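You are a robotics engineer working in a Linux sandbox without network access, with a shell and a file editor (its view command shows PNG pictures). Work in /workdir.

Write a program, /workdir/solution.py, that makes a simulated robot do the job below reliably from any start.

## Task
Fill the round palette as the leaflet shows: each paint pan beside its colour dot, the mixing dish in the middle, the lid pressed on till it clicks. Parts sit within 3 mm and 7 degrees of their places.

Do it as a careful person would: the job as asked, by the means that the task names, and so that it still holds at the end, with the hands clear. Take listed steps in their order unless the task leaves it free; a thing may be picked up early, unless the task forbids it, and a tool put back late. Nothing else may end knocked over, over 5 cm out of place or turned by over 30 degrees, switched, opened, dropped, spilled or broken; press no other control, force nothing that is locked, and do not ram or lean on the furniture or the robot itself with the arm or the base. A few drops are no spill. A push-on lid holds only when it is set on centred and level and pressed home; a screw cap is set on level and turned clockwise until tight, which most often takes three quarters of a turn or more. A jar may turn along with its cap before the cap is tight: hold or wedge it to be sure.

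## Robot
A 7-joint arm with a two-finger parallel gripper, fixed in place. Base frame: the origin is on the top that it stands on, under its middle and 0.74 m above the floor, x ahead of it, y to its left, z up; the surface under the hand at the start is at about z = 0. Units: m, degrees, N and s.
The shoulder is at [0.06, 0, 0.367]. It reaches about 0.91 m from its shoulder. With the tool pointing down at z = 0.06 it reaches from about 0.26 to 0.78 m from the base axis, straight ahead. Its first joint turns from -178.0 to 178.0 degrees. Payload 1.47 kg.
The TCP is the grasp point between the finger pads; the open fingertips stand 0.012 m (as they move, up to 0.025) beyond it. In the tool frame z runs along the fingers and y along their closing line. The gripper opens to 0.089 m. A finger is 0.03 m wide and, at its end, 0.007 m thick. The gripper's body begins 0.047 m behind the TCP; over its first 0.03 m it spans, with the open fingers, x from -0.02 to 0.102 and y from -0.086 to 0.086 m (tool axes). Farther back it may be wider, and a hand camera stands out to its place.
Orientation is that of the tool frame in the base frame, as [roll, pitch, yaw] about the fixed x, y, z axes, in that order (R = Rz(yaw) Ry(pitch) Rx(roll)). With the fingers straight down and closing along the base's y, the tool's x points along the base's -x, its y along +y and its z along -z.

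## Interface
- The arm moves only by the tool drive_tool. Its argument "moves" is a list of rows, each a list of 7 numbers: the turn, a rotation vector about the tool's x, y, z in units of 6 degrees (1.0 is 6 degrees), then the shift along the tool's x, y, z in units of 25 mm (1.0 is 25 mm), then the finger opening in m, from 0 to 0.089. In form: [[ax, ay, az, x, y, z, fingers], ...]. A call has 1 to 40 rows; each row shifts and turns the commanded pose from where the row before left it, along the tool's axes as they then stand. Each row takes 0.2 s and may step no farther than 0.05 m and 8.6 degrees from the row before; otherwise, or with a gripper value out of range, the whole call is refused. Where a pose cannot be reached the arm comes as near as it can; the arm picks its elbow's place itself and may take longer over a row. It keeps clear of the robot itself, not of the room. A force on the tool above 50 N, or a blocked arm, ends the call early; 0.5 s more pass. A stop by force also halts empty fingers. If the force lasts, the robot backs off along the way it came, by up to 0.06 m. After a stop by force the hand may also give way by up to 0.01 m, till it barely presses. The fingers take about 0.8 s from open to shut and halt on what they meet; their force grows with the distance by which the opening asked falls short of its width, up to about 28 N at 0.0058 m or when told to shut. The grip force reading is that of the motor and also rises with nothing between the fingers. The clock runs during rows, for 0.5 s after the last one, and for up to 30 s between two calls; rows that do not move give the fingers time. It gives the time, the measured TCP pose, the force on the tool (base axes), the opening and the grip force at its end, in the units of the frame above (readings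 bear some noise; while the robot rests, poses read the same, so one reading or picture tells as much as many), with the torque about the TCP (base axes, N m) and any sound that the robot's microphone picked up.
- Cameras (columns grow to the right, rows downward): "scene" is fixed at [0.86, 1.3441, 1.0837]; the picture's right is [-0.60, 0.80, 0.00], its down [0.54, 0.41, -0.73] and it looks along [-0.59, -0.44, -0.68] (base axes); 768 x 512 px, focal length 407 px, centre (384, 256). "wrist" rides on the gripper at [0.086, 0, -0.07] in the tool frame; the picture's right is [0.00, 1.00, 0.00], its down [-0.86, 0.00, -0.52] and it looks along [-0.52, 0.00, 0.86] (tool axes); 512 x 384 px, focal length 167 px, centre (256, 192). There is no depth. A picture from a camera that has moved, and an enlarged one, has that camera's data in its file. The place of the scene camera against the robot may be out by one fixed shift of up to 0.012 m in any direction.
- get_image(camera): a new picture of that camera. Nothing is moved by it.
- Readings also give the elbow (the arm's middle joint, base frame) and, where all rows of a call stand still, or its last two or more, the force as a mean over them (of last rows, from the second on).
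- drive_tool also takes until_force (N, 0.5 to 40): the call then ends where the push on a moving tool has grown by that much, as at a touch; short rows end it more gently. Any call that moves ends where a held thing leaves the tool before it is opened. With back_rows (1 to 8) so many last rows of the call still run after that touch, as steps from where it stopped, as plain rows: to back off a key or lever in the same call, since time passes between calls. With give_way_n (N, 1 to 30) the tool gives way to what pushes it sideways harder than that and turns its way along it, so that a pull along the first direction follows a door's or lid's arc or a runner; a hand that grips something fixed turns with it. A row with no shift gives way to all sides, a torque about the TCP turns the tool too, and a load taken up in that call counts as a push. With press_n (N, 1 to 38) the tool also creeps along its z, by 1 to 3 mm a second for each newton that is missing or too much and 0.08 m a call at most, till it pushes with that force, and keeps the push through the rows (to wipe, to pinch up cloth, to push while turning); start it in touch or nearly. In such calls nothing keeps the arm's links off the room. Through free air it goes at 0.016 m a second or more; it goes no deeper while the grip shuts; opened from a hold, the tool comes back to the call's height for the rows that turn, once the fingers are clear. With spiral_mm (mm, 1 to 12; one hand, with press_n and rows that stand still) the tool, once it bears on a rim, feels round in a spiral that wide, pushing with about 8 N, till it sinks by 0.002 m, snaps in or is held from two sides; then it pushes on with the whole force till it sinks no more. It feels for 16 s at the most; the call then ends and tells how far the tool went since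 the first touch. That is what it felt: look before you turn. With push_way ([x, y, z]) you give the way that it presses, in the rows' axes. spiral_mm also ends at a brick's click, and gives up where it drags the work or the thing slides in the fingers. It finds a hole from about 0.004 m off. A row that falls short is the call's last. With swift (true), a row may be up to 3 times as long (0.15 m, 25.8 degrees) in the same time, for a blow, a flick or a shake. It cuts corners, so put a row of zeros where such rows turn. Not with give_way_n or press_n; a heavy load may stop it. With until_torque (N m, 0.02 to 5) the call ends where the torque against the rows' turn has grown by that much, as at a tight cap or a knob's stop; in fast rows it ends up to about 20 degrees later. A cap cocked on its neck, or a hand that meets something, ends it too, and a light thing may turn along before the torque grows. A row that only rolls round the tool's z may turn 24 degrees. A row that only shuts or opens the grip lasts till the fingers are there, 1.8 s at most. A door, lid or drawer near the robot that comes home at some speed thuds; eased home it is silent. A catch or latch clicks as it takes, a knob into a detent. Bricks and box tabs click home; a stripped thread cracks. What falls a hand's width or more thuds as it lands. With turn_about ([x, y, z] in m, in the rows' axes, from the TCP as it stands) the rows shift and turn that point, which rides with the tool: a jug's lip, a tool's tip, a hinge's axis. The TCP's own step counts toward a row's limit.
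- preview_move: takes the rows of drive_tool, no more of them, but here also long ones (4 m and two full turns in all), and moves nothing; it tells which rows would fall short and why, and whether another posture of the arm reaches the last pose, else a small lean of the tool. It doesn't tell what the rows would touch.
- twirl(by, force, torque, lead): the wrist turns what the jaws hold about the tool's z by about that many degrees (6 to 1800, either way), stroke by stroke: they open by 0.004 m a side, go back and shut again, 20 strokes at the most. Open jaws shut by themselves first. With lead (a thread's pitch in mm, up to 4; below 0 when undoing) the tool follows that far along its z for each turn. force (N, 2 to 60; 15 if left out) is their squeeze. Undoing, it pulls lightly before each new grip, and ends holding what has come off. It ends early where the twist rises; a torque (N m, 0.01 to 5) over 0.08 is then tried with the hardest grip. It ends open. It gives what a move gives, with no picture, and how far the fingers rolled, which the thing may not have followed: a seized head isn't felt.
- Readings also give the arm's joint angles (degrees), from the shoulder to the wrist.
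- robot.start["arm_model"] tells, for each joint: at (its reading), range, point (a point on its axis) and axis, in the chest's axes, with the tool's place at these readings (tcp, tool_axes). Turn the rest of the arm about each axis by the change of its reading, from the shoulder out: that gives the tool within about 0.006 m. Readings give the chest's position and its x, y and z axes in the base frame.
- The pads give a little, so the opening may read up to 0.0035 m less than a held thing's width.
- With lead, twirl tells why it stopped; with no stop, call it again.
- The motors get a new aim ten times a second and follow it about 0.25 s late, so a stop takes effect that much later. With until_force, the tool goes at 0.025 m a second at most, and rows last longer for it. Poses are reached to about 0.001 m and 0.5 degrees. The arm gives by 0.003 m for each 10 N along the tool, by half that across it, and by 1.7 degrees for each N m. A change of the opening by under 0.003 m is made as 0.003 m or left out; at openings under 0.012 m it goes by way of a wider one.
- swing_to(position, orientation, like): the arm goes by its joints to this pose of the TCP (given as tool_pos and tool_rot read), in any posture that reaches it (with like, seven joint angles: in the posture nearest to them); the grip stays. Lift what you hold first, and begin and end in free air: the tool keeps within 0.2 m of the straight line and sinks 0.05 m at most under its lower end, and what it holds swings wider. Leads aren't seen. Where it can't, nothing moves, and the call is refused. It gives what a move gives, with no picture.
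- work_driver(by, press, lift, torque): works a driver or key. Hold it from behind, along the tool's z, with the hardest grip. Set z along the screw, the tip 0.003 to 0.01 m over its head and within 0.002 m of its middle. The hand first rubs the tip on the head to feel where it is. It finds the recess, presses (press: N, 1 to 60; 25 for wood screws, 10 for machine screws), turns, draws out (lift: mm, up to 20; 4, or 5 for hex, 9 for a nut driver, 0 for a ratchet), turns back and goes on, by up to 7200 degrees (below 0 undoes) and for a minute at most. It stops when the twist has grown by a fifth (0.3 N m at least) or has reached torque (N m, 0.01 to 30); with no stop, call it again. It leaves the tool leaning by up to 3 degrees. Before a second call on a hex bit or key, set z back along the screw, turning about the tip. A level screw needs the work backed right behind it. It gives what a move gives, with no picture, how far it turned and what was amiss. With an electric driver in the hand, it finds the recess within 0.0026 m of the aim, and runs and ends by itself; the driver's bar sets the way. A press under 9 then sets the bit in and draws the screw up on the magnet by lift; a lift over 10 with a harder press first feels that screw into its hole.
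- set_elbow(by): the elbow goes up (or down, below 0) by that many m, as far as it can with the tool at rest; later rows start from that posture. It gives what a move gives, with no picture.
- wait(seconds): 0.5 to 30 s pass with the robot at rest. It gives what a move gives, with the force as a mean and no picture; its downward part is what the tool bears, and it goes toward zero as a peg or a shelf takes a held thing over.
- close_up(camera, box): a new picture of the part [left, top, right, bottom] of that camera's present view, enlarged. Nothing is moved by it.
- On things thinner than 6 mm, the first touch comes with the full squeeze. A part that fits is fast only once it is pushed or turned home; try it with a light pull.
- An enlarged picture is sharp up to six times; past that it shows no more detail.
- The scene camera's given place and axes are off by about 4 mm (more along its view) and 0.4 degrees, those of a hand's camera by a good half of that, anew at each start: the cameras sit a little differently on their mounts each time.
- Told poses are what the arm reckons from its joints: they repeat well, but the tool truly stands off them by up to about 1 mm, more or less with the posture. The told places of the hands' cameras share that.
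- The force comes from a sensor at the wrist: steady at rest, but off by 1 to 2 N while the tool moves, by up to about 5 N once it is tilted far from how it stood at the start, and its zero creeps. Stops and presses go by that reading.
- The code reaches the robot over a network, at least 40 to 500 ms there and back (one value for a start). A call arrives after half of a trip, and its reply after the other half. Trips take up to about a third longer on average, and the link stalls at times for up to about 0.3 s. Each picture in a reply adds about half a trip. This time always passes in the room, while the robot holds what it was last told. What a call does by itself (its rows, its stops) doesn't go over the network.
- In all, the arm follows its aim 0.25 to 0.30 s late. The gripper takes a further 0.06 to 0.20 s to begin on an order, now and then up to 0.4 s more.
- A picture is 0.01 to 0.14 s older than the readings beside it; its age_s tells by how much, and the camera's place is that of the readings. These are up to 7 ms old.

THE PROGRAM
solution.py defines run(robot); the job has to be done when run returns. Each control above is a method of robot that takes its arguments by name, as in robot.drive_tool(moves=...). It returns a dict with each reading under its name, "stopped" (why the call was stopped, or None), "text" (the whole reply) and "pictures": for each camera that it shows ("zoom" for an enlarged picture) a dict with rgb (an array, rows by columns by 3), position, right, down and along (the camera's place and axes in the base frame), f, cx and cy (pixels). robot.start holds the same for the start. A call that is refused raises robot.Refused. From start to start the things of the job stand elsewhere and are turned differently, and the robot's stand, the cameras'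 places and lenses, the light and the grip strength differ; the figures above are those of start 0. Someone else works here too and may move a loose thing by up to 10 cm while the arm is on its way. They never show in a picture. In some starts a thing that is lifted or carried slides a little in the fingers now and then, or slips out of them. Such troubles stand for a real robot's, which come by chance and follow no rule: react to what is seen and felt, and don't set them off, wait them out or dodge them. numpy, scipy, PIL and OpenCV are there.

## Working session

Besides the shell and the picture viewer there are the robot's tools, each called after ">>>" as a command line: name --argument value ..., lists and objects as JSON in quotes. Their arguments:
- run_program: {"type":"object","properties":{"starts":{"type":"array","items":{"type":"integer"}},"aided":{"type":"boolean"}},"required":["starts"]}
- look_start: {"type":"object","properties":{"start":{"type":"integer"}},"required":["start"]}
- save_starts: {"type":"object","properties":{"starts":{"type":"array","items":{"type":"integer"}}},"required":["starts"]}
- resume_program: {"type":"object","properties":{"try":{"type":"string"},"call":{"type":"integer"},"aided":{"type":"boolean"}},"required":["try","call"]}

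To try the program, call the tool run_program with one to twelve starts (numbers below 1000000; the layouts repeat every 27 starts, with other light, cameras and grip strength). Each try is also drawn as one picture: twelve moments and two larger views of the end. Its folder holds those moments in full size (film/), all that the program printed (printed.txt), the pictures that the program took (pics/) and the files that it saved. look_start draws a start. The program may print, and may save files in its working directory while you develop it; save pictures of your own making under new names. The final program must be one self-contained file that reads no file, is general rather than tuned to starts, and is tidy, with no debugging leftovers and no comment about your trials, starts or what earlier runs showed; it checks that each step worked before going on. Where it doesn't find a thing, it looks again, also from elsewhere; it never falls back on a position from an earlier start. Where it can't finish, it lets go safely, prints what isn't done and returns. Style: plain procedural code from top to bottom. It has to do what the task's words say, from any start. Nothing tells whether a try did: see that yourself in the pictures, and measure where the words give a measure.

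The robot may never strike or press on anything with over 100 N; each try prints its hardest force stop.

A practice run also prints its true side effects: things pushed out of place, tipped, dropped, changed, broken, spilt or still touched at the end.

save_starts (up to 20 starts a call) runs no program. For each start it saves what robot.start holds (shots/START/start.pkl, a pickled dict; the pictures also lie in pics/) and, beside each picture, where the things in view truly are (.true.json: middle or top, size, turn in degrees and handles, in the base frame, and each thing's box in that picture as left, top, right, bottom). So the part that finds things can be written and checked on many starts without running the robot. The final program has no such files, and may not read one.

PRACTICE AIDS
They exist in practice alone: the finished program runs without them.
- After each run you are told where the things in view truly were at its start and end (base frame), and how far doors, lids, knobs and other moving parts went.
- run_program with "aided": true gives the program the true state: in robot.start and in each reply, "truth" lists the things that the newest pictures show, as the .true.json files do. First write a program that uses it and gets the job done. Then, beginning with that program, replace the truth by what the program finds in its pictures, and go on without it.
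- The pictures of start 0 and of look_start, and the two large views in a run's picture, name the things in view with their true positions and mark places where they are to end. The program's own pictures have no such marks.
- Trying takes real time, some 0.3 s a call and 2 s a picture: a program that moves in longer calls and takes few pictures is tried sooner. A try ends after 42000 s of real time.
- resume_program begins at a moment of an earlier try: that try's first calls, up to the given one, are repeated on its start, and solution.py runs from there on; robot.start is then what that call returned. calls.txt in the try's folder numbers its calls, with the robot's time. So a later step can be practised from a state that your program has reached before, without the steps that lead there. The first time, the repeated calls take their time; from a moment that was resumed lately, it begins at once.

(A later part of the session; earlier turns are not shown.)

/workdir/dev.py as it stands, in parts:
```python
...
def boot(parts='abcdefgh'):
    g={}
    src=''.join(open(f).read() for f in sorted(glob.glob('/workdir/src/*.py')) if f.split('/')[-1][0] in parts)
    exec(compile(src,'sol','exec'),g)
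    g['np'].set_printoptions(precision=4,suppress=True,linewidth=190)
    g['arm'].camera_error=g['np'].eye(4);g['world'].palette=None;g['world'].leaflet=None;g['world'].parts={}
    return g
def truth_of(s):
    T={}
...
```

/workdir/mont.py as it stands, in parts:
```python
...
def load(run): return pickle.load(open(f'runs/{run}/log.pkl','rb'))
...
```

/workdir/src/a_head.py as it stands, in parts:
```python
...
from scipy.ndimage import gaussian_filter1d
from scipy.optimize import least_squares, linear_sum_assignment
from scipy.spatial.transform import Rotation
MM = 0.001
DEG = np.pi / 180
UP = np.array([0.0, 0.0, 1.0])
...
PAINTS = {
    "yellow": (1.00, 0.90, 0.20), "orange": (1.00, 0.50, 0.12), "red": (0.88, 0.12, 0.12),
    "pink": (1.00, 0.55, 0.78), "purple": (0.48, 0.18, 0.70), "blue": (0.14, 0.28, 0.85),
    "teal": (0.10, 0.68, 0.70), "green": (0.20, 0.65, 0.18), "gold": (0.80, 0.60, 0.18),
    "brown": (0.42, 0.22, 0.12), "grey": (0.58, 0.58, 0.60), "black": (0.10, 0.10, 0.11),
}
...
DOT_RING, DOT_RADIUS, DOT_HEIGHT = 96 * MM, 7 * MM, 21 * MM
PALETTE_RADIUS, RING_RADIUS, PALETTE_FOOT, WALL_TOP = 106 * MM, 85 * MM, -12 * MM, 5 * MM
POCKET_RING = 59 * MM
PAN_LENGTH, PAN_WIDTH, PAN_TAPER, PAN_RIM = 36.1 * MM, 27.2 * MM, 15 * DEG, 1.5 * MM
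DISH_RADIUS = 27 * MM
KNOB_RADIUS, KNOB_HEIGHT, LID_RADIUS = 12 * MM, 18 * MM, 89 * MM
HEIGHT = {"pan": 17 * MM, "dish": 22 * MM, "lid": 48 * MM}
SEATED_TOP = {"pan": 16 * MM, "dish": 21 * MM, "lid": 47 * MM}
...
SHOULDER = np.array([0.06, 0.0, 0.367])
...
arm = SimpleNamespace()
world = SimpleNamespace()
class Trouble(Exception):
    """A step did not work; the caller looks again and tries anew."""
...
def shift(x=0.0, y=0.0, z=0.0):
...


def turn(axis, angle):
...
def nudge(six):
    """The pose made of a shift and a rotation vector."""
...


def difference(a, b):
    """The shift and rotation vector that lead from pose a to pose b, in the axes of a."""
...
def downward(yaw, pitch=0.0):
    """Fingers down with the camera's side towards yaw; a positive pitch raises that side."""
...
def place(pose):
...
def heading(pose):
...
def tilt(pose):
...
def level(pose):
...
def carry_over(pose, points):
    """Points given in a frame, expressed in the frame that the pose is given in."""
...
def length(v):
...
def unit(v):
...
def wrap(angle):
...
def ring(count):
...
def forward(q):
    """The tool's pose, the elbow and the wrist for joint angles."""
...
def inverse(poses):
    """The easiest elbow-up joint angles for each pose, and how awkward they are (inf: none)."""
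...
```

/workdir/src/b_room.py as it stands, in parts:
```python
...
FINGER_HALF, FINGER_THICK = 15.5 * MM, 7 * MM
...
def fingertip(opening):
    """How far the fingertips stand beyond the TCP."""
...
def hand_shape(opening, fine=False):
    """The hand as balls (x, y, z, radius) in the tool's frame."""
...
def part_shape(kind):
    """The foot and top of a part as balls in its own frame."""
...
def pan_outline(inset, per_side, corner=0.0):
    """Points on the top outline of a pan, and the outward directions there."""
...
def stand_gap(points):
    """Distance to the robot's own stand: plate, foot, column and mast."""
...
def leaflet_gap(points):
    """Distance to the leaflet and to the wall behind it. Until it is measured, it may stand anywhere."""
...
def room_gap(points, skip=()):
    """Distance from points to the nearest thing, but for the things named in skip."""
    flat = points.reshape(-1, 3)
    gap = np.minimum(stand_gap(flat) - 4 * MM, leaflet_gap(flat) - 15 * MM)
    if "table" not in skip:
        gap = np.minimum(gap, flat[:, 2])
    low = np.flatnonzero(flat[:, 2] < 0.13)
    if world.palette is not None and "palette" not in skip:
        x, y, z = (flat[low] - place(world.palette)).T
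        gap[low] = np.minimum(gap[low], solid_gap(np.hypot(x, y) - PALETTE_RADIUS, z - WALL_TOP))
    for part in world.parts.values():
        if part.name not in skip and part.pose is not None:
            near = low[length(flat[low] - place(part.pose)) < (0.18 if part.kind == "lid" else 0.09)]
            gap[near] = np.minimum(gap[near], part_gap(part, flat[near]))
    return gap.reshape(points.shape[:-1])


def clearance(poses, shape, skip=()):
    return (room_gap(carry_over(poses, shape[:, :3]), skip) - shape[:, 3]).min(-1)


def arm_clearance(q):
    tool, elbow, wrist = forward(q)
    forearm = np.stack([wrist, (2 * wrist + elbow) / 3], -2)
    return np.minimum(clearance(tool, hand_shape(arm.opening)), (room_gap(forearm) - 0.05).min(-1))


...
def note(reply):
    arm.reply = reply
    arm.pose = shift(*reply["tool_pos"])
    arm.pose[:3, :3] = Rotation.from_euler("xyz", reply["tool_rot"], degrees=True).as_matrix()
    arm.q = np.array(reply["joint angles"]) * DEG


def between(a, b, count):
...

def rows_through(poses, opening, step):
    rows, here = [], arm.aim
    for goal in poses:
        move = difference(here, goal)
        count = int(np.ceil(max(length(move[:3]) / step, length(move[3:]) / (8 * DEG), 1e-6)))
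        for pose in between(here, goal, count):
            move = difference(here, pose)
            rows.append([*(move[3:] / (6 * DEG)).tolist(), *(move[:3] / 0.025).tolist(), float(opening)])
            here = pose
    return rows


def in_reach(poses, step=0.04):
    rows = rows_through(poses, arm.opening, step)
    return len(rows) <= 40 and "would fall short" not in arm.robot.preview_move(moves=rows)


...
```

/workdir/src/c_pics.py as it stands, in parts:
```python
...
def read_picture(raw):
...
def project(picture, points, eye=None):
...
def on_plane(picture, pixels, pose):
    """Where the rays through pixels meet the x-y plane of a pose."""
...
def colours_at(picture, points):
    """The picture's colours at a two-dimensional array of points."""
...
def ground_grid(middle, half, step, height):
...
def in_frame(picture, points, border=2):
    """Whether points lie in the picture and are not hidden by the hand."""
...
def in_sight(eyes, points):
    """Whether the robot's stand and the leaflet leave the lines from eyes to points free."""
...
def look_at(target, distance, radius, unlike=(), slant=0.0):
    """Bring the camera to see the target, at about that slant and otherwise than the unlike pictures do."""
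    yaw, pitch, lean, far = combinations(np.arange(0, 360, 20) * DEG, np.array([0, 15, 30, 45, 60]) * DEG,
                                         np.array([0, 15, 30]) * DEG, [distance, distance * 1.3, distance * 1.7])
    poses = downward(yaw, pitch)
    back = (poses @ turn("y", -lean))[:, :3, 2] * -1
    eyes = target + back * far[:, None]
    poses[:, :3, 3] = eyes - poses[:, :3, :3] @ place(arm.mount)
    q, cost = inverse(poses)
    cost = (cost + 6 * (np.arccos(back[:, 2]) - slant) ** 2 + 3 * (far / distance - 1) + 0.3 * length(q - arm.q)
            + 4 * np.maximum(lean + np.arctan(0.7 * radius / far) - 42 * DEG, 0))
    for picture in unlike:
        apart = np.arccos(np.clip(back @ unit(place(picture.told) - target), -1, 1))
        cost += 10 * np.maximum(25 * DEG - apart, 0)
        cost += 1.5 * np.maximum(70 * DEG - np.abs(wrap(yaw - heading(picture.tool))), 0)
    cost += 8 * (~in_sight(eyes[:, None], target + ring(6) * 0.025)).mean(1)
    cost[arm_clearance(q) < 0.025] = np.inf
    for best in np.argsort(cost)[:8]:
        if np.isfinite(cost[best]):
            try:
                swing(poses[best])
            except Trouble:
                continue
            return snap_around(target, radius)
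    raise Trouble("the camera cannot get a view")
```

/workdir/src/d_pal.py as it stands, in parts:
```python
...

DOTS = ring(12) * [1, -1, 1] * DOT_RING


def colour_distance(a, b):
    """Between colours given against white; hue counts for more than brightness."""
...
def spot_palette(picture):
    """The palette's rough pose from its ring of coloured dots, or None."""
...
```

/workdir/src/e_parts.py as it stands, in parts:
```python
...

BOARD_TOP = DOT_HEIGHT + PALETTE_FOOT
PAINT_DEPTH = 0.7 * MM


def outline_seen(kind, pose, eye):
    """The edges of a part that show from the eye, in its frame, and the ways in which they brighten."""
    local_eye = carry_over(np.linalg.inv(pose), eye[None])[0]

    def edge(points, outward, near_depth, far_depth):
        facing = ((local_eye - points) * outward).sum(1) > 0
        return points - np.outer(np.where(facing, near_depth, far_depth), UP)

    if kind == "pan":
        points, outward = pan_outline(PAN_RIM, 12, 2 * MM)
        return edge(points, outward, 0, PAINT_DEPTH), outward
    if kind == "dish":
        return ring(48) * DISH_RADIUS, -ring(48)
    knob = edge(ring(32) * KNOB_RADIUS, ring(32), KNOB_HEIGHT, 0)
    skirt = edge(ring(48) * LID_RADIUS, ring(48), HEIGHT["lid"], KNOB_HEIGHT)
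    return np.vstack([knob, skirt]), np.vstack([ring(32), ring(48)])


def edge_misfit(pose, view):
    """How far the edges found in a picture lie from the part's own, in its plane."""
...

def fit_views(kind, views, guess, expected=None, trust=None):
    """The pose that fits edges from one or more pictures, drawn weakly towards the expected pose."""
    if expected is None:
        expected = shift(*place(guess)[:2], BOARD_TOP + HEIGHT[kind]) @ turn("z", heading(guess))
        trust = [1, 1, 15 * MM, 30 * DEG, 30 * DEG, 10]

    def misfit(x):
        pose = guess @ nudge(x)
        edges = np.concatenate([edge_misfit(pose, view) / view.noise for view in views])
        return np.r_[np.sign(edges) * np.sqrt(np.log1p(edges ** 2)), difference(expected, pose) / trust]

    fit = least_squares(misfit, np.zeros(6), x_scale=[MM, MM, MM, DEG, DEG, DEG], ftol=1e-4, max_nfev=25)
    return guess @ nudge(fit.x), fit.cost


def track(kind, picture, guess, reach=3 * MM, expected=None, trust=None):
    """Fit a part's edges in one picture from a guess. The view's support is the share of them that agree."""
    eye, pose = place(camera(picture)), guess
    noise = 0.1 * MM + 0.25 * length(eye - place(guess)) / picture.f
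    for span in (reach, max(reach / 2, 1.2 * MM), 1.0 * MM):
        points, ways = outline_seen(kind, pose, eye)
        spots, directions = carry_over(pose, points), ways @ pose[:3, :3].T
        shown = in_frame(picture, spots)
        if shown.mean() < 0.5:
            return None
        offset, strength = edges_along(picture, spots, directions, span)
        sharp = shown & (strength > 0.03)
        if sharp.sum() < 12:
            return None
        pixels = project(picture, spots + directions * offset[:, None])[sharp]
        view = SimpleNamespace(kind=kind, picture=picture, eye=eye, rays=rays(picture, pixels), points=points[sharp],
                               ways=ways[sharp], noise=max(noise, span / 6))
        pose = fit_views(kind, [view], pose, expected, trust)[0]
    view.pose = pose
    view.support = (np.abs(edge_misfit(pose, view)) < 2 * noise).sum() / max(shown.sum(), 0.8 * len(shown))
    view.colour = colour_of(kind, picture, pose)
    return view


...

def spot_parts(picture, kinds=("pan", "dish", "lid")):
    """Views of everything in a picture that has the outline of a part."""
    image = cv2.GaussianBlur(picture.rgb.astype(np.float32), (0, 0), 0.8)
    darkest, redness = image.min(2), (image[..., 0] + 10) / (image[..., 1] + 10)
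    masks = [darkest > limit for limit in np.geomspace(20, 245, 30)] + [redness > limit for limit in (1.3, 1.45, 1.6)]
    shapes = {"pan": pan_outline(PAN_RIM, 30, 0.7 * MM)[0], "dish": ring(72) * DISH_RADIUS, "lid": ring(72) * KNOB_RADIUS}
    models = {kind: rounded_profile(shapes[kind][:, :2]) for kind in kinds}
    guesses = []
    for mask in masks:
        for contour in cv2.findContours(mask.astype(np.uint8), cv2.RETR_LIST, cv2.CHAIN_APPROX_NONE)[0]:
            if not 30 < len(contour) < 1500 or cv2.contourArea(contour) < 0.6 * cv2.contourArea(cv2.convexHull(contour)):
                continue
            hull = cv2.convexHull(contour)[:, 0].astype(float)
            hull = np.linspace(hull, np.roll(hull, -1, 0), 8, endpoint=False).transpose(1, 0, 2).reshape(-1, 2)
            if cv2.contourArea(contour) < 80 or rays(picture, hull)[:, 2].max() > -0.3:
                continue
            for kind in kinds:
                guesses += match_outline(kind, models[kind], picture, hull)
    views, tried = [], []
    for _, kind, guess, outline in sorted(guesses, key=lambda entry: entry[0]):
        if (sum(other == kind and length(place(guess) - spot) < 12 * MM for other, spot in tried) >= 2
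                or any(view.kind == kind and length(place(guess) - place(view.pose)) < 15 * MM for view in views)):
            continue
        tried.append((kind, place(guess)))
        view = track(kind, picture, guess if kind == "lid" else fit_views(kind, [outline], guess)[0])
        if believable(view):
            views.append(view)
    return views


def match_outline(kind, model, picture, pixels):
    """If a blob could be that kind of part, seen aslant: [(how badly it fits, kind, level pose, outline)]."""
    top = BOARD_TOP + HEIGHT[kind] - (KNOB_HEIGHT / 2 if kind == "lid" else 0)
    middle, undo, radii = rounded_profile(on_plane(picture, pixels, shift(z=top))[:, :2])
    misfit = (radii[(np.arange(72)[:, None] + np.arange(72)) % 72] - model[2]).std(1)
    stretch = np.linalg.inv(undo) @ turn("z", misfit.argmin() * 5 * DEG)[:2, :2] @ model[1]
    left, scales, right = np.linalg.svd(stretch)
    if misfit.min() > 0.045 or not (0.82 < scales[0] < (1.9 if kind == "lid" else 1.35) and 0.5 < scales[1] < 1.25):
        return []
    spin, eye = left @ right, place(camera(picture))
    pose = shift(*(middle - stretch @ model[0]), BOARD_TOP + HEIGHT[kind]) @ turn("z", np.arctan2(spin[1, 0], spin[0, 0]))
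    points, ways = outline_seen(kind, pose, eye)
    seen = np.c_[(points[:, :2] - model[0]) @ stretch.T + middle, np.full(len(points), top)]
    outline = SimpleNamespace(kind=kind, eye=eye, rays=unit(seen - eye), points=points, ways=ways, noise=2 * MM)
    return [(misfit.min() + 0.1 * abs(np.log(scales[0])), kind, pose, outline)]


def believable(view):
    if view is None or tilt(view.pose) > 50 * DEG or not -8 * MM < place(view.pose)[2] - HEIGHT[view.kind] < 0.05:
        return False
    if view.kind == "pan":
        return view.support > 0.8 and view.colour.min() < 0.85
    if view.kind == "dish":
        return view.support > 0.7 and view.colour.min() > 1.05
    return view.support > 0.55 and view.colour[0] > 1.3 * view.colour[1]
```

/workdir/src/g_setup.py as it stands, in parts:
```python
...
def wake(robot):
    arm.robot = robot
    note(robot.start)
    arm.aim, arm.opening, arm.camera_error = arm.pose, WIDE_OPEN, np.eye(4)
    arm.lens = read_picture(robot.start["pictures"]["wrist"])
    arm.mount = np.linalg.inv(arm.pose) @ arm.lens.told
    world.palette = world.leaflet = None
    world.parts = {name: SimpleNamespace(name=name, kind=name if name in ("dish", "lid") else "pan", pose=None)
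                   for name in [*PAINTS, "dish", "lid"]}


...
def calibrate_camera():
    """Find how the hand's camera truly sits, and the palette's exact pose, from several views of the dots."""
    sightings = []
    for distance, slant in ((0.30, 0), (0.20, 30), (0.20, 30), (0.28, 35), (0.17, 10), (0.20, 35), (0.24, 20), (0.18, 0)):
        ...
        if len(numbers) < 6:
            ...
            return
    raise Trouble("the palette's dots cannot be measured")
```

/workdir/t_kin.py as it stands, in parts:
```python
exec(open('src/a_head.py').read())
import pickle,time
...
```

```bash
cd /workdir && python3 - <<'EOF'
def sub(f,*pairs):
    s=open('/workdir/src/'+f).read()
    for a,b in pairs:
        assert a in s,(f,a)
        s=s.replace(a,b)
    open('/workdir/src/'+f,'w').write(s)
sub('a_head.py',("36.1 * MM, 27.2 * MM, 15 * DEG, 1.5 * MM","36.2 * MM, 27.5 * MM, 15 * DEG, 1.3 * MM"),
 ("DISH_RADIUS = 27 * MM","DISH_RADIUS = 27.4 * MM"),("12 * MM, 18 * MM, 89 * MM","11.9 * MM, 18 * MM, 88.5 * MM"),
 ("from scipy.optimize import least_squares, linear_sum_assignment","from scipy.optimize import least_squares, linear_sum_assignment"),
 ("POCKET_RING = 59 * MM","POCKET_RING = 59 * MM\nBOARD_TOP = DOT_HEIGHT + PALETTE_FOOT"),
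 ('''    "yellow": (1.00, 0.90, 0.20), "orange": (1.00, 0.50, 0.12), "red": (0.88, 0.12, 0.12),
    "pink": (1.00, 0.55, 0.78), "purple": (0.48, 0.18, 0.70), "blue": (0.14, 0.28, 0.85),
    "teal": (0.10, 0.68, 0.70), "green": (0.20, 0.65, 0.18), "gold": (0.80, 0.60, 0.18),
    "brown": (0.42, 0.22, 0.12), "grey": (0.58, 0.58, 0.60), "black": (0.10, 0.10, 0.11),''',
 '''    "yellow": (0.98, 0.90, 0.10), "orange": (0.96, 0.43, 0.10), "red": (0.85, 0.12, 0.11),
    "pink": (0.98, 0.40, 0.73), "purple": (0.40, 0.16, 0.65), "blue": (0.11, 0.24, 0.76),
    "teal": (0.10, 0.65, 0.69), "green": (0.20, 0.62, 0.15), "gold": (0.72, 0.56, 0.14),
    "brown": (0.40, 0.18, 0.12), "grey": (0.57, 0.59, 0.64), "black": (0.10, 0.10, 0.11),'''))
sub('e_parts.py',('''BOARD_TOP = DOT_HEIGHT + PALETTE_FOOT
PAINT_DEPTH = 0.7 * MM


''',''),
('''def outline_seen(kind, pose, eye):
    """The edges of a part that show from the eye, in its frame, and the ways in which they brighten."""
    local_eye = carry_over(np.linalg.inv(pose), eye[None])[0]

    def edge(points, outward, near_depth, far_depth):
        facing = ((local_eye - points) * outward).sum(1) > 0
        return points - np.outer(np.where(facing, near_depth, far_depth), UP)

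    if kind == "pan":
        points, outward = pan_outline(PAN_RIM, 12, 2 * MM)
        return edge(points, outward, 0, PAINT_DEPTH), outward
    if kind == "dish":
        return ring(48) * DISH_RADIUS, -ring(48)
    knob = edge(ring(32) * KNOB_RADIUS, ring(32), KNOB_HEIGHT, 0)
    skirt = edge(ring(48) * LID_RADIUS, ring(48), HEIGHT["lid"], KNOB_HEIGHT)
    return np.vstack([knob, skirt]), np.vstack([ring(32), ring(48)])
''','''def outline_seen(kind, pose, eye, pixel=0.0):
    """The edges of a part that show from the eye, in its frame, and the ways in which they brighten."""
    if kind == "pan":
        return pan_outline(PAN_RIM + pixel / 2, 12, 2 * MM)  # blur widens the thin white rim
    if kind == "dish":
        return ring(48) * DISH_RADIUS, -ring(48)
    outward = np.vstack([ring(32), ring(48)])
    radius, top, foot = np.repeat([[KNOB_RADIUS, 0, KNOB_HEIGHT - MM], [LID_RADIUS, KNOB_HEIGHT, HEIGHT["lid"] - MM]],
                                  [32, 48], axis=0).T
    facing = outward @ carry_over(np.linalg.inv(pose), eye[None])[0] > radius
    return outward * radius[:, None] - np.outer(np.where(facing, foot, top), UP), outward
'''),
('''    noise = 0.1 * MM + 0.25 * length(eye - place(guess)) / picture.f
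''','''    pixel = length(eye - place(guess)) / picture.f
    noise = 0.1 * MM + 0.25 * pixel
'''),("outline_seen(kind, pose, eye)\n        spots","outline_seen(kind, pose, eye, pixel)\n        spots"),
('''        pose = guess @ nudge(x)
        edges = np.concatenate([edge_misfit(pose, view) / view.noise for view in views])
        return np.r_[np.sign(edges) * np.sqrt(np.log1p(edges ** 2)), difference(expected, pose) / trust]

    fit = least_squares(misfit, np.zeros(6), x_scale=[MM, MM, MM, DEG, DEG, DEG], ftol=1e-4, max_nfev=25)
    return guess @ nudge(fit.x), fit.cost
''','''        pose, spread = guess @ nudge(x[:6]), x[6:]
        edges = np.concatenate([edge_misfit(pose, view) / view.noise - blur for view, blur in zip(views, spread)])
        return np.r_[np.sign(edges) * np.sqrt(np.log1p(edges ** 2)), difference(expected, pose) / trust, spread / 0.4]

    fit = least_squares(misfit, np.zeros(6 + len(views)), x_scale=[MM] * 3 + [DEG] * 3 + [1] * len(views),
                        ftol=1e-4, max_nfev=25)
    return guess @ nudge(fit.x[:6]), fit.cost
'''),
('''def fit_views(kind, views, guess, expected=None, trust=None):
    """The pose that fits edges from one or more pictures, drawn weakly towards the expected pose."""
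    if expected is None:
        expected = shift(*place(guess)[:2], BOARD_TOP + HEIGHT[kind]) @ turn("z", heading(guess))
        trust = [1, 1, 15 * MM, 30 * DEG, 30 * DEG, 10]
''','''def fit_views(views, guess, expected=None, trust=None):
    """The pose that fits edges from one or more pictures, drawn towards the expected pose as far as that is trusted."""
    if expected is None:
        expected, trust = level(guess), [1, 1, 20 * MM, 20 * DEG, 20 * DEG, 10]
'''),("fit_views(kind, [view], pose,","fit_views([view], pose,"),("fit_views(kind, [outline], guess)","fit_views([outline], guess)"),
('''def spot_parts(picture, kinds=("pan", "dish", "lid")):
    """Views of everything in a picture that has the outline of a part."""''','''def spot_parts(picture, kinds=("pan", "dish", "lid"), floor=BOARD_TOP):
    """Views of everything in a picture that has the outline of a part and stands about as high as floor."""'''),
("match_outline(kind, models[kind], picture, hull)","match_outline(kind, models[kind], picture, hull, floor)"),
("def match_outline(kind, model, picture, pixels):","def match_outline(kind, model, picture, pixels, floor):"),
("top = BOARD_TOP + HEIGHT[kind] - (","top = floor + HEIGHT[kind] - ("),("stretch @ model[0]), BOARD_TOP + HEIGHT[kind])","stretch @ model[0]), floor + HEIGHT[kind])"),
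("        if believable(view):","        if believable(view, floor):"),
('''def believable(view):
    if view is None or tilt(view.pose) > 50 * DEG or not -8 * MM < place(view.pose)[2] - HEIGHT[view.kind] < 0.05:
        return False
    if view.kind == "pan":
        return view.support > 0.8 and view.colour.min() < 0.85
''','''def believable(view, floor=BOARD_TOP):
    if view is None or tilt(view.pose) > 50 * DEG or not -0.025 < place(view.pose)[2] - HEIGHT[view.kind] - floor < 0.05:
        return False
    if view.kind == "pan":
        return view.support > 0.8 and paint_misfit(view).min() < 0.7 and not is_empty_pocket(view)
'''),
('''    return view.support > 0.55 and view.colour[0] > 1.3 * view.colour[1]
''','''    return view.support > 0.55 and view.colour[0] > 1.2 * view.colour[1]


def paint_misfit(view):
    return colour_distance(view.colour, world.dot_colours)


def is_empty_pocket(view):
    """An empty pocket looks like a grey pan, but larger."""
    if np.ptp(view.colour) > 0.15 or view.colour.min() < 0.35:
        return False
    walls = world.palette @ shift(z=WALL_TOP)
    corners = project(view.picture, carry_over(view.pose, pan_outline(PAN_RIM, 2)[0]))
    corners = on_plane(view.picture, corners, walls)
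    pockets = carry_over(walls @ POCKETS, pan_outline(-0.5 * MM, 2)[0])
    return length(pockets - corners).max(1).min() < 3.5 * MM
'''))
sub('d_pal.py',("DOTS = ring(12) * [1, -1, 1] * DOT_RING\n",'''DOTS = ring(12) * [1, -1, 1] * DOT_RING
POCKETS = turn("z", -np.arange(12) * 30 * DEG) @ shift(POCKET_RING) @ turn("z", -90 * DEG)
'''))
sub('b_room.py',('''    if "table" not in skip:
        gap = np.minimum(gap, flat[:, 2])
''',''),
('''def clearance(poses, shape, skip=()):
    return (room_gap(carry_over(poses, shape[:, :3]), skip) - shape[:, 3]).min(-1)


def arm_clearance(q):
    tool, elbow, wrist = forward(q)
    forearm = np.stack([wrist, (2 * wrist + elbow) / 3], -2)
    return np.minimum(clearance(tool, hand_shape(arm.opening)), (room_gap(forearm) - 0.05).min(-1))
''','''def clearance(poses, shape, skip=(), floor=0.0):
    """The least room round a shape at each pose. Only fingertips and parts may go lower than the board's top."""
    points = carry_over(poses, shape[:, :3])
    above = points[..., 2] - np.maximum(floor, BOARD_TOP * (shape[:, 3] > 0))
    return (np.minimum(room_gap(points, skip), above) - shape[:, 3]).min(-1)


def arm_clearance(q):
    """The least room round the hand and forearm, given that a loose thing may stand anywhere."""
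    tool, elbow, wrist = forward(q)
    forearm = np.stack([wrist, (2 * wrist + elbow) / 3], -2)
    return np.minimum(clearance(tool, hand_shape(arm.opening), floor=BOARD_TOP + HEIGHT["lid"]),
                      (room_gap(forearm) - 0.05).min(-1))
'''),
('''def rows_through(poses, opening, step):
    rows, here = [], arm.aim
    for goal in poses:
        move = difference(here, goal)
        count = int(np.ceil(max(length(move[:3]) / step, length(move[3:]) / (8 * DEG), 1e-6)))''','''def rows_through(poses, step, sweep=8 * DEG):
    rows, here = [], arm.aim
    for goal in poses:
        move = difference(here, goal)
        count = int(np.ceil(max(length(move[:3]) / step, length(move[3:]) / sweep, 1e-6)))'''),
("float(opening)])","float(arm.opening)])"),
('''def in_reach(poses, step=0.04):
    rows = rows_through(poses, arm.opening, step)
    return len(rows) <= 40 and "would fall short" not in arm.robot.preview_move(moves=rows)
''','''def in_reach(*poses):
    return "would fall short" not in arm.robot.preview_move(moves=rows_through(poses, 1.0, np.pi))
'''),("rows_through(poses, arm.opening, step)","rows_through(poses, step)"),
('''    arm.q = np.array(reply["joint angles"]) * DEG
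''','''    arm.q = np.array(reply["joint angles"]) * DEG
    arm.sounds += str(reply.get("heard", ""))
'''))
sub('c_pics.py',("cost[arm_clearance(q) < 0.025] = np.inf","cost[arm_clearance(q) < 0.012] = np.inf"))
sub('g_setup.py',("    arm.robot = robot\n","    arm.robot, arm.sounds, arm.load = robot, \"\", None\n"),
('''    world.parts = {name: SimpleNamespace(name=name, kind=name if name in ("dish", "lid") else "pan", pose=None)
                   for name in [*PAINTS, "dish", "lid"]}
''','''    world.parts = {name: SimpleNamespace(name=name, kind="pan" if name in PAINTS else name, pose=None, views=[],
                                         last_seen=None, seated=False, failed_grips=[])
                   for name in [*PAINTS, "dish", "lid"]}
    world.bare = np.zeros(len(GROUND), bool)
'''),
('''            return
    raise Trouble("the palette's dots''','''            surroundings = carry_over(world.palette, ring(24) * (PALETTE_RADIUS + 0.02))[None]
            world.board_colour = np.median([colours_at(seen[0], surroundings)[0] for seen in sightings], (0, 1))
            return
    raise Trouble("the palette's dots'''))
EOF
sed -i "s/g\['world'\].parts={}/g['world'].parts={};g['arm'].sounds='';g['arm'].load=None/" dev.py
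cat > src/f_know.py <<'EOF'


# ---------------------------------------------------------------- keeping track of the parts

GROUND = ground_grid([0.06, 0.0], 0.9, 0.02, BOARD_TOP).reshape(-1, 3)
GROUND = GROUND[(length(GROUND - [0.06, 0.0, 0.0]) < 0.9) & (length(GROUND) > 0.14)]


def remember(part, view):
    """Take a new view of a part that is not held, together with the earlier ones if it has not moved since."""
    views = [old for old in part.views if length(place(old.pose) - place(view.pose)) < 0.02][-2:] + [view]
    while True:
        pose = min((fit_views(views, each.pose) for each in views), key=lambda fit: fit[1])[0]
        if len(views) == 1 or all(np.percentile(np.abs(edge_misfit(pose, each)), 65) < 0.5 * MM + 2 * each.noise
                                  for each in views):
            break
        views = views[1:]
    floors = np.array([0.0, BOARD_TOP]) + HEIGHT[part.kind]
    top = floors[np.abs(floors - place(pose)[2]).argmin()]
    on_palette = length((place(pose) - place(world.palette))[:2]) < PALETTE_RADIUS
    if tilt(pose) < 6 * DEG and abs(top - place(pose)[2]) < 4 * MM and not on_palette:
        flat = shift(z=top - place(pose)[2]) @ level(pose)
        pose = fit_views(views, flat, flat, [1, 1, 0.3 * MM, 0.1 * DEG, 0.1 * DEG, 10])[0]
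    part.pose, part.views, part.last_seen = pose, views, place(pose)


def forget(part):
    part.pose, part.views, part.seated = None, [], False


def register(picture):
    """Note the loose parts and the bare stretches of board that a picture shows. Returns the parts' names."""
    views = spot_parts(picture)
    pans = [view for view in views if view.kind == "pan"]
    misfit = np.array([paint_misfit(view) for view in pans]).reshape(-1, len(PAINTS))
    named = {list(PAINTS)[k]: pans[i] for i, k in zip(*linear_sum_assignment(misfit))
             if misfit[i, k] < misfit[i].min() + 0.15}
    for view in sorted(views, key=lambda view: view.support):
        if view.kind != "pan":
            named[view.kind] = view
    for name, view in named.items():
        part = world.parts[name]
        if not part.seated and part is not arm.load:
            remember(part, view)

    cells = np.flatnonzero(length(GROUND - place(world.palette)) < 0.4)
    patches = GROUND[cells, None] + np.vstack([ring(6) * 0.012, ring(16) * 0.03])
    colours = colours_at(picture, patches) + 5
    hue = length(unit(colours) - unit(world.board_colour + 5)).max(1)
    shown = in_frame(picture, patches).all(1) & in_sight(place(picture.told), GROUND[cells])
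    world.bare[cells[shown]] = ((hue < 0.07) & (colours.sum(2).min(1) > 0.5 * colours.sum(2).max(1)))[shown]
    return set(named)


def observe(part, picture):
    """Bring a part's pose up to date from a picture of its place. Tells whether the part shows in it."""
    view = track(part.kind, picture, part.pose)
    if believable(view) and (part.kind != "pan" or list(PAINTS)[paint_misfit(view).argmin()] == part.name):
        remember(part, view)
        return True
    return not part.seated and part.name in register(picture)


def search(parts, near):
    """Look over the table, outwards from a point, until all these parts are found."""
    tops = GROUND + UP * HEIGHT["pan"]
    distance = length(GROUND - near)
    earlier = []
    for slant in (0, 30 * DEG):
        unseen = (distance < 0.65) & (leaflet_gap(tops) > 0.01) & (stand_gap(tops) > 0.01)
        for _ in range(30):
            if all(part.pose is not None for part in parts):
                return
            if not unseen.any():
                break
            cells = np.flatnonzero(unseen)
            cells = cells[np.argsort(distance[cells])][:400]
            covered = length(GROUND[cells, None] - GROUND[cells]) < 0.12
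            middle = cells[(covered @ np.exp(-distance[cells] / 0.1)).argmax()]
            unseen[length(GROUND - GROUND[middle]) < 0.03] = False
            try:
                picture = look_at(tops[middle], 0.3, 0.17, [old for old, spot in earlier
                                                            if length(spot - tops[middle]) < 0.1], slant)
            except Trouble:
                unseen[length(GROUND - GROUND[middle]) < 0.1] = False
                continue
            earlier.append((picture, tops[middle]))
            register(picture)
            cells = np.flatnonzero(unseen & (length(tops - place(picture.told)) < 0.48))
            patches = tops[cells, None] + ring(6) * 0.028
            unseen[cells[(in_frame(picture, patches) & in_sight(place(picture.told), patches)).all(1)]] = False
    missing = [part.name for part in parts if part.pose is None]
    if missing:
        raise Trouble(f"not found: {', '.join(missing)}")
EOF
cat > src/f_plan.py <<'EOF'


# ---------------------------------------------------------------- choosing a grip and a way

# Finger openings: to come down round a part, what it measures, and to let go of it.
APPROACH = {"pan": 0.047, "dish": 0.066, "lid": 0.040}
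WIDTH = {"pan": 0.036, "dish": 0.053, "lid": 0.024}
RELEASE = {"pan": 0.042, "dish": 0.059, "lid": 0.034}
STAND_OFF = 0.09
HOVER = 0.029  # a carried part's foot above the dots: clear of everything that is in the palette


def grips_for(kind):
    """Tool poses in a part's frame, how much each is disliked, and whether it can take the part into the palette."""
    pitches = {25: 0, 35: 0.15, 15: 0.2, 0: 0.4, 45: 0.5, 55: 1.0, -25: 1.0, -35: 1.2, -45: 1.5}
    if kind == "pan":
        stances = [(shift(x) @ turn("z", flip), 100 * abs(x), True) for x in (0, -3 * MM, 3 * MM) for flip in (0, np.pi)]
        stances += [(turn("z", side * (90 * DEG - PAN_TAPER)) @ shift(9 * MM, side * 4 * MM) @ turn("z", flip), 0.3, False)
                    for side in (-1, 1) for flip in (0, np.pi)]
    else:
        stances = [(turn("z", yaw * DEG), 0, True) for yaw in range(0, 360, 15)]
    if kind == "lid":
        pitches = {0: 0, 15: 0.3, 25: 0.6, 35: 1.0, -15: 1.0, -25: 1.5}
    depth = {"pan": 9 * MM, "dish": 10 * MM, "lid": 13 * MM}[kind]
    grips, dislike, fitting = [], [], []
    for pitch, cost in pitches.items():
        # The finger's lowest corner goes to the depth, with the part of the pad that bears centred on the part.
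        lean, side = abs(pitch) * DEG, np.copysign(1, pitch)
        bearing = min(depth / max(np.tan(lean), 1e-6), 2 * FINGER_HALF * np.cos(lean)) - depth * np.tan(lean)
        grip = (shift(-side * bearing / 2, 0, -depth) @ downward(0.0, pitch * DEG)
                @ shift(side * FINGER_HALF, 0, -fingertip(WIDTH[kind])))
        for stance, extra, fits in stances:
            grips.append(stance @ grip)
            dislike.append(cost + extra)
            fitting.append(fits and pitch >= 0)
    return np.array(grips), np.array(dislike), np.array(fitting)


def stance_cost(poses, away, opening, skip):
    """How awkward or crowded it is for the hand to come to each pose from a shift away (inf: it cannot)."""
    total = np.zeros(len(poses))
    for share in (0, 1, 0.15, 0.4):
        left = np.flatnonzero(np.isfinite(total))
        moved = (shift(*np.transpose(share * away)) @ poses)[left]
        gap = clearance(moved, hand_shape(opening, fine=share < 0.3), skip)
        crowding = np.where(gap < 0, np.inf, np.maximum(1 - gap / (5 * MM), 0) ** 2)
        total[left] += crowding + (inverse(moved)[1] / 2 if share in (0, 1) else 0)
    return total


def seats(part):
    """Where a part belongs; for the round ones, turned every way."""
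    top = world.palette @ shift(z=SEATED_TOP[part.kind])
    if part.kind == "pan":
        return (top @ POCKETS[list(PAINTS).index(part.name)])[None]
    return top @ turn("z", np.arange(0, 360, 15) * DEG)


def seating_cost(part, tools):
    return stance_cost(tools, UP * (HOVER + 0.01), RELEASE[part.kind], [part.name])


def parking_places(part):
    """Poses on the bare board from which a part can be taken into the palette, and what that will cost."""
    radius = LID_RADIUS if part.kind == "lid" else DISH_RADIUS
    spots = GROUND[world.bare]
    spots = spots[np.abs(length(spots - [*SHOULDER[:2], 0]) - 0.43) < 0.22]
    room = room_gap(spots + UP * 0.015, [part.name]) - radius
    worth = (np.minimum(room, 0.045) - 0.1 * np.abs(length(spots - [*SHOULDER[:2], 0]) - 0.42)
             - 0.03 * length(spots - part.last_seen))
    worth[room < 0.012] = -np.inf
    grips, dislike, fitting = grips_for(part.kind)
    grips, dislike = grips[fitting], dislike[fitting]
    onward = np.zeros(len(grips)) if part.kind != "pan" else seating_cost(part, seats(part)[0] @ grips)
    best = np.argsort(dislike + onward)[:4]
    places, costs = [], []
    while len(places) < 4 and np.isfinite(worth).any():
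        spot = spots[worth.argmax()]
        worth[length(spots - spot) < 0.07] = -np.inf
        poses = shift(*spot[:2], BOARD_TOP + HEIGHT[part.kind]) @ turn("z", np.arange(0, 360, 30) * DEG)
        cost = stance_cost((poses[:, None] @ grips[best]).reshape(-1, 4, 4), UP * STAND_OFF, APPROACH[part.kind], [part.name])
        places.append(poses)
        costs.append((cost.reshape(len(poses), -1) + (dislike + onward)[best]).min(1) + 0.2 * len(places))
    return np.reshape(places, (-1, 4, 4)), np.ravel(costs)


def route(part, grip, start, goal):
    """Tool poses that carry a part, as low as is safe, from a lifted pose to above a goal; or None."""
    hover = hovering(part, goal)
    a, b = place(start), place(hover)
    spin = wrap(heading(hover) - heading(start))
    aside = np.cross(UP, unit(b - a + 1e-9))
    share = np.linspace(0, 1, 25)[:, None]
    lean = Rotation.from_matrix(level(start)[:3, :3].T @ start[:3, :3]).as_rotvec()
    hand = hand_shape(WIDTH[part.kind])
    best, best_cost = None, np.inf
    for rise in (0, 0.02, 0.06):
        for bulge, (begin, end), whole in ((bulge, window, whole) for bulge in (0, 0.06, -0.06, 0.14, -0.14)
                                           for window in ((0, 1), (0.5, 1), (0, 0.5)) for whole in (0, 1)):
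            progress = np.clip((share[:, 0] - begin) / (end - begin), 0, 1)
            points = a + share * (b - a) + 4 * share * (1 - share) * bulge * aside
            points[1:-1, 2] = b[2] + rise
            poses = shift(*points.T) @ turn("z", heading(start) + progress * (spin - whole * np.copysign(2 * np.pi, spin)))
            poses[:, :3, :3] = poses[:, :3, :3] @ Rotation.from_rotvec(np.outer(1 - progress, lean)).as_matrix()
            q, cost = inverse(poses @ grip)
            steps = np.abs(np.diff(q, axis=0))
            total = cost.max() + 0.1 * steps.sum() + 2 * abs(bulge)
            if total >= best_cost or steps[:, 6].max() > 75 * DEG or steps[:, [1, 3, 4, 5]].max() > 50 * DEG:
                continue
            gaps = clearance(poses @ grip, hand, [part.name])
            if (gaps.min() > min(gaps[0], gaps[-1], 6 * MM) - MM
                    and clearance(poses[1:], part_shape(part.kind), [part.name]).min() > 6 * MM):
                best, best_cost = poses @ grip, total
        if best is not None:
            return best
    return None


def hovering(part, goal):
    return shift(*place(goal)[:2], place(world.palette)[2] + HOVER + HEIGHT[part.kind]) @ turn("z", heading(goal))


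def deliveries(part, grip, start, fits, parking):
    """Ways on for a part in that grip, the best first: (cost, goal, whether that is its seat, tool poses)."""
    goals, costs = (seats(part), np.zeros(len(seats(part)))) if fits else parking
    costs = costs + seating_cost(part, goals @ grip) + 0.15 * np.abs(wrap(heading(goals) - heading(start)))
    for k in np.argsort(costs)[:4]:
        if np.isfinite(costs[k]):
            way = route(part, grip, start, goals[k])
            if way is not None:
                yield SimpleNamespace(cost=costs[k], goal=goals[k], fits=fits, way=way)


def plan_fetch(part):
    """How to take a part: straight into the palette if a grip allows it, else to where it can be gripped anew."""
    grips, dislike, fitting = grips_for(part.kind)
    tools = part.pose @ grips
    rise = place(hovering(part, part.pose))[2] - place(part.pose)[2]
    options = []
    for extra, away in ((0, np.tile(UP, (len(tools), 1))), (0.3, -tools[:, :3, 2])):
        cost = dislike + extra + stance_cost(tools, away * STAND_OFF, APPROACH[part.kind], [part.name])
        for failed in part.failed_grips:
            alike = length(tools[:, :3, 2] - failed[:3, 2]) + length(tools[:, :3, 1] - failed[:3, 1])
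            cost += 3 * np.maximum(1 - alike / 0.35, 0) * (length(place(tools) - place(failed)) < 0.04)
        lift = away * np.clip(rise / np.maximum(away[:, 2:], 0.1), 0.01, STAND_OFF)
        for share in (0.2, 0.4, 0.7) if extra else ():
            lifted = shift(*(share * lift).T) @ part.pose
            cost[clearance(lifted, part_shape(part.kind), [part.name], floor=-1) < 2 * MM] = np.inf
        options += [(cost[k], k, away[k], lift[k]) for k in np.flatnonzero(np.isfinite(cost))]

    onward = np.zeros(len(grips)) if part.kind != "pan" else seating_cost(part, seats(part)[0] @ grips)
    ranked = [(cost + onward[k], True, k, *rest) for cost, k, *rest in options if fitting[k] and np.isfinite(onward[k])]
    ranked += [(cost + 5, False, k, *rest) for cost, k, *rest in options]
    parking = None
    for cost, fits, k, away, lift in sorted(ranked, key=lambda option: option[0])[:25]:
        if not fits and parking is None:
            parking = parking_places(part)
        for delivery in deliveries(part, grips[k], shift(*lift) @ part.pose, fits, parking):
            return SimpleNamespace(cost=cost, grip=grips[k], away=away, lift=lift, fitting=fitting[k], delivery=delivery)
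    raise Trouble(f"there is no way to take the {part.name}")
EOF
cat > t_plan.py <<'EOF'
from dev import *
g=boot();globals().update(g)
import re
def layout(s):
    "true layout from saved starts and runs"
    T=truth_of(s)
    for f in glob.glob('runs/*_start*/log.pkl'):
        if int(re.search(r'start(\d+)',f).group(1))%27==s and int(f[5:8])>=11 and int(f[5:8])<=13:
            L=pickle.load(open(f,'rb'))
            for e in L:
                for n,t in e.get('T',{}).items(): T.setdefault(n,t)
    return T
def setup(s):
    T=layout(s)
    lid=T['clear palette lid']
    if 'round palette' in T: c=T['round palette']['centre'];yaw=T['round palette']['yaw']
    else:
        d=pickle.load(open(f'shots/{s}/start.pkl','rb'));note(d);p=spot_palette(read_picture(d['pictures']['wrist']))
        if p is None: c=[.444,.023];yaw=-135
        else: c=place(p);yaw=round((heading(p)/DEG-90)/45)*45
    B=shift(c[0],c[1],0)@turn('z',yaw*DEG)
    world.palette=B@shift(z=DOT_HEIGHT)@turn('z',90*DEG)
    world.leaflet=SimpleNamespace(pose=B@shift(0,.173),slope=60*DEG,half_width=.25,depth=.16)
    world.parts={}
    for n in [*PAINTS,'dish','lid']:
        kind='pan' if n in PAINTS else n
        t=T.get({'dish':'mixing dish','lid':'clear palette lid'}.get(n,n+' paint pan'))
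        if t is None:
            xy={'orange':(.225,-.11,-20),'green':(.29,-.11,-20),'grey':(.355,-.11,-8),'purple':(.155,-.11,-8)}[n]
            pose=B@shift(xy[0],xy[1],.026)@turn('z',xy[2]*DEG)
        else:
            l=carry_over(np.linalg.inv(B),np.array([t['centre']]))[0];out=np.array([np.sign(l[0]),0,0]) if abs(l[0])-.395>abs(l[1])-.165 else np.array([0,np.sign(l[1]),0])
            ax=np.cross(UP,B[:3,:3]@out)
            pose=shift(*t['centre'])@nudge(np.r_[0,0,0,ax*t['tilt']*DEG])@turn('z',t['yaw']*DEG)@shift(z=HEIGHT[kind]/2-.0005*(kind=='pan'))
        world.parts[n]=SimpleNamespace(name=n,kind=kind,pose=pose,views=[],last_seen=place(pose),seated=False,failed_grips=[])
    l=carry_over(np.linalg.inv(B),GROUND);world.bare=(abs(l[:,0])<.365)&(abs(l[:,1])<.135)
    return B
def pitch_of(grip): return round(np.degrees(np.arcsin(grip[2,0])))
def solve():
    out=[]
    for p in world.parts.values():
        txt=p.name[:3]
        for k in range(4):
            try: pl=plan_fetch(p)
            except Trouble as e: txt+=' FAIL';p.pose=seats(p)[0];break
            txt+=f"{'' if pl.delivery.fits else '*'}{pitch_of(pl.grip)}{'/' if pl.away[2]<.999 else ''}"+(f"({pl.cost:.1f})" if pl.cost%5>2.5 else '')+' '
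            p.pose=pl.delivery.goal;p.last_seen=place(p.pose)
            if pl.delivery.fits: break
        else: txt+='LOOP'
        out.append(txt.strip())
    return out
if __name__=='__main__':
  for s in map(int,sys.argv[1:]):
    setup(s);t=time.time();print(s,'|'.join(solve()),round(time.time()-t))
EOF
python3 t_plan.py 0 9 10 11 12 13 20 23
```

```text
0 yel15|ora*25 15|red0|pin25|pur FAIL|blu15|tea15|gre*-25 15|gol35|bro25|gre25|bla25|dis25|lid0 11
9 yel15|ora25|red25|pin35|pur15|blu25|tea25|gre*45/ 25|gol25|bro25|gre*-25/ 25|bla FAIL|dis45|lid0 7
10 yel25|ora45(2.9)|red25|pin25|pur35/|blu25|tea25|gre*25 25|gol35|bro*35 25|gre*25 25|bla25|dis55|lid0 5
11 yel25|ora45(2.9)|red25|pin25|pur25|blu25|tea25|gre*25 25|gol35|bro25|gre*25 25|bla25|dis25|lid0 5
12 yel25|ora15(3.2)|red25|pin25|pur*-35/ 15|blu15|tea25|gre*35 0|gol15|bro35|gre45/(2.9)|bla25|dis25|lid0 10
13 yel25|ora25|red25|pin25|pur15|blu25|tea25|gre15/(4.0)|gol25|bro25|gre*-25 25|bla25|dis25|lid0 7
20 yel15|ora45(2.9)|red15|pin25|pur15|blu25|tea25|gre*25 25|gol25|bro35|gre*25 25|bla25|dis25|lid0 5
23 yel15|ora*25/ 25|red0|pin25|pur FAIL|blu25|tea15|gre*-25 15|gol25|bro25|gre25|bla*15 25/|dis25|lid0 5
```

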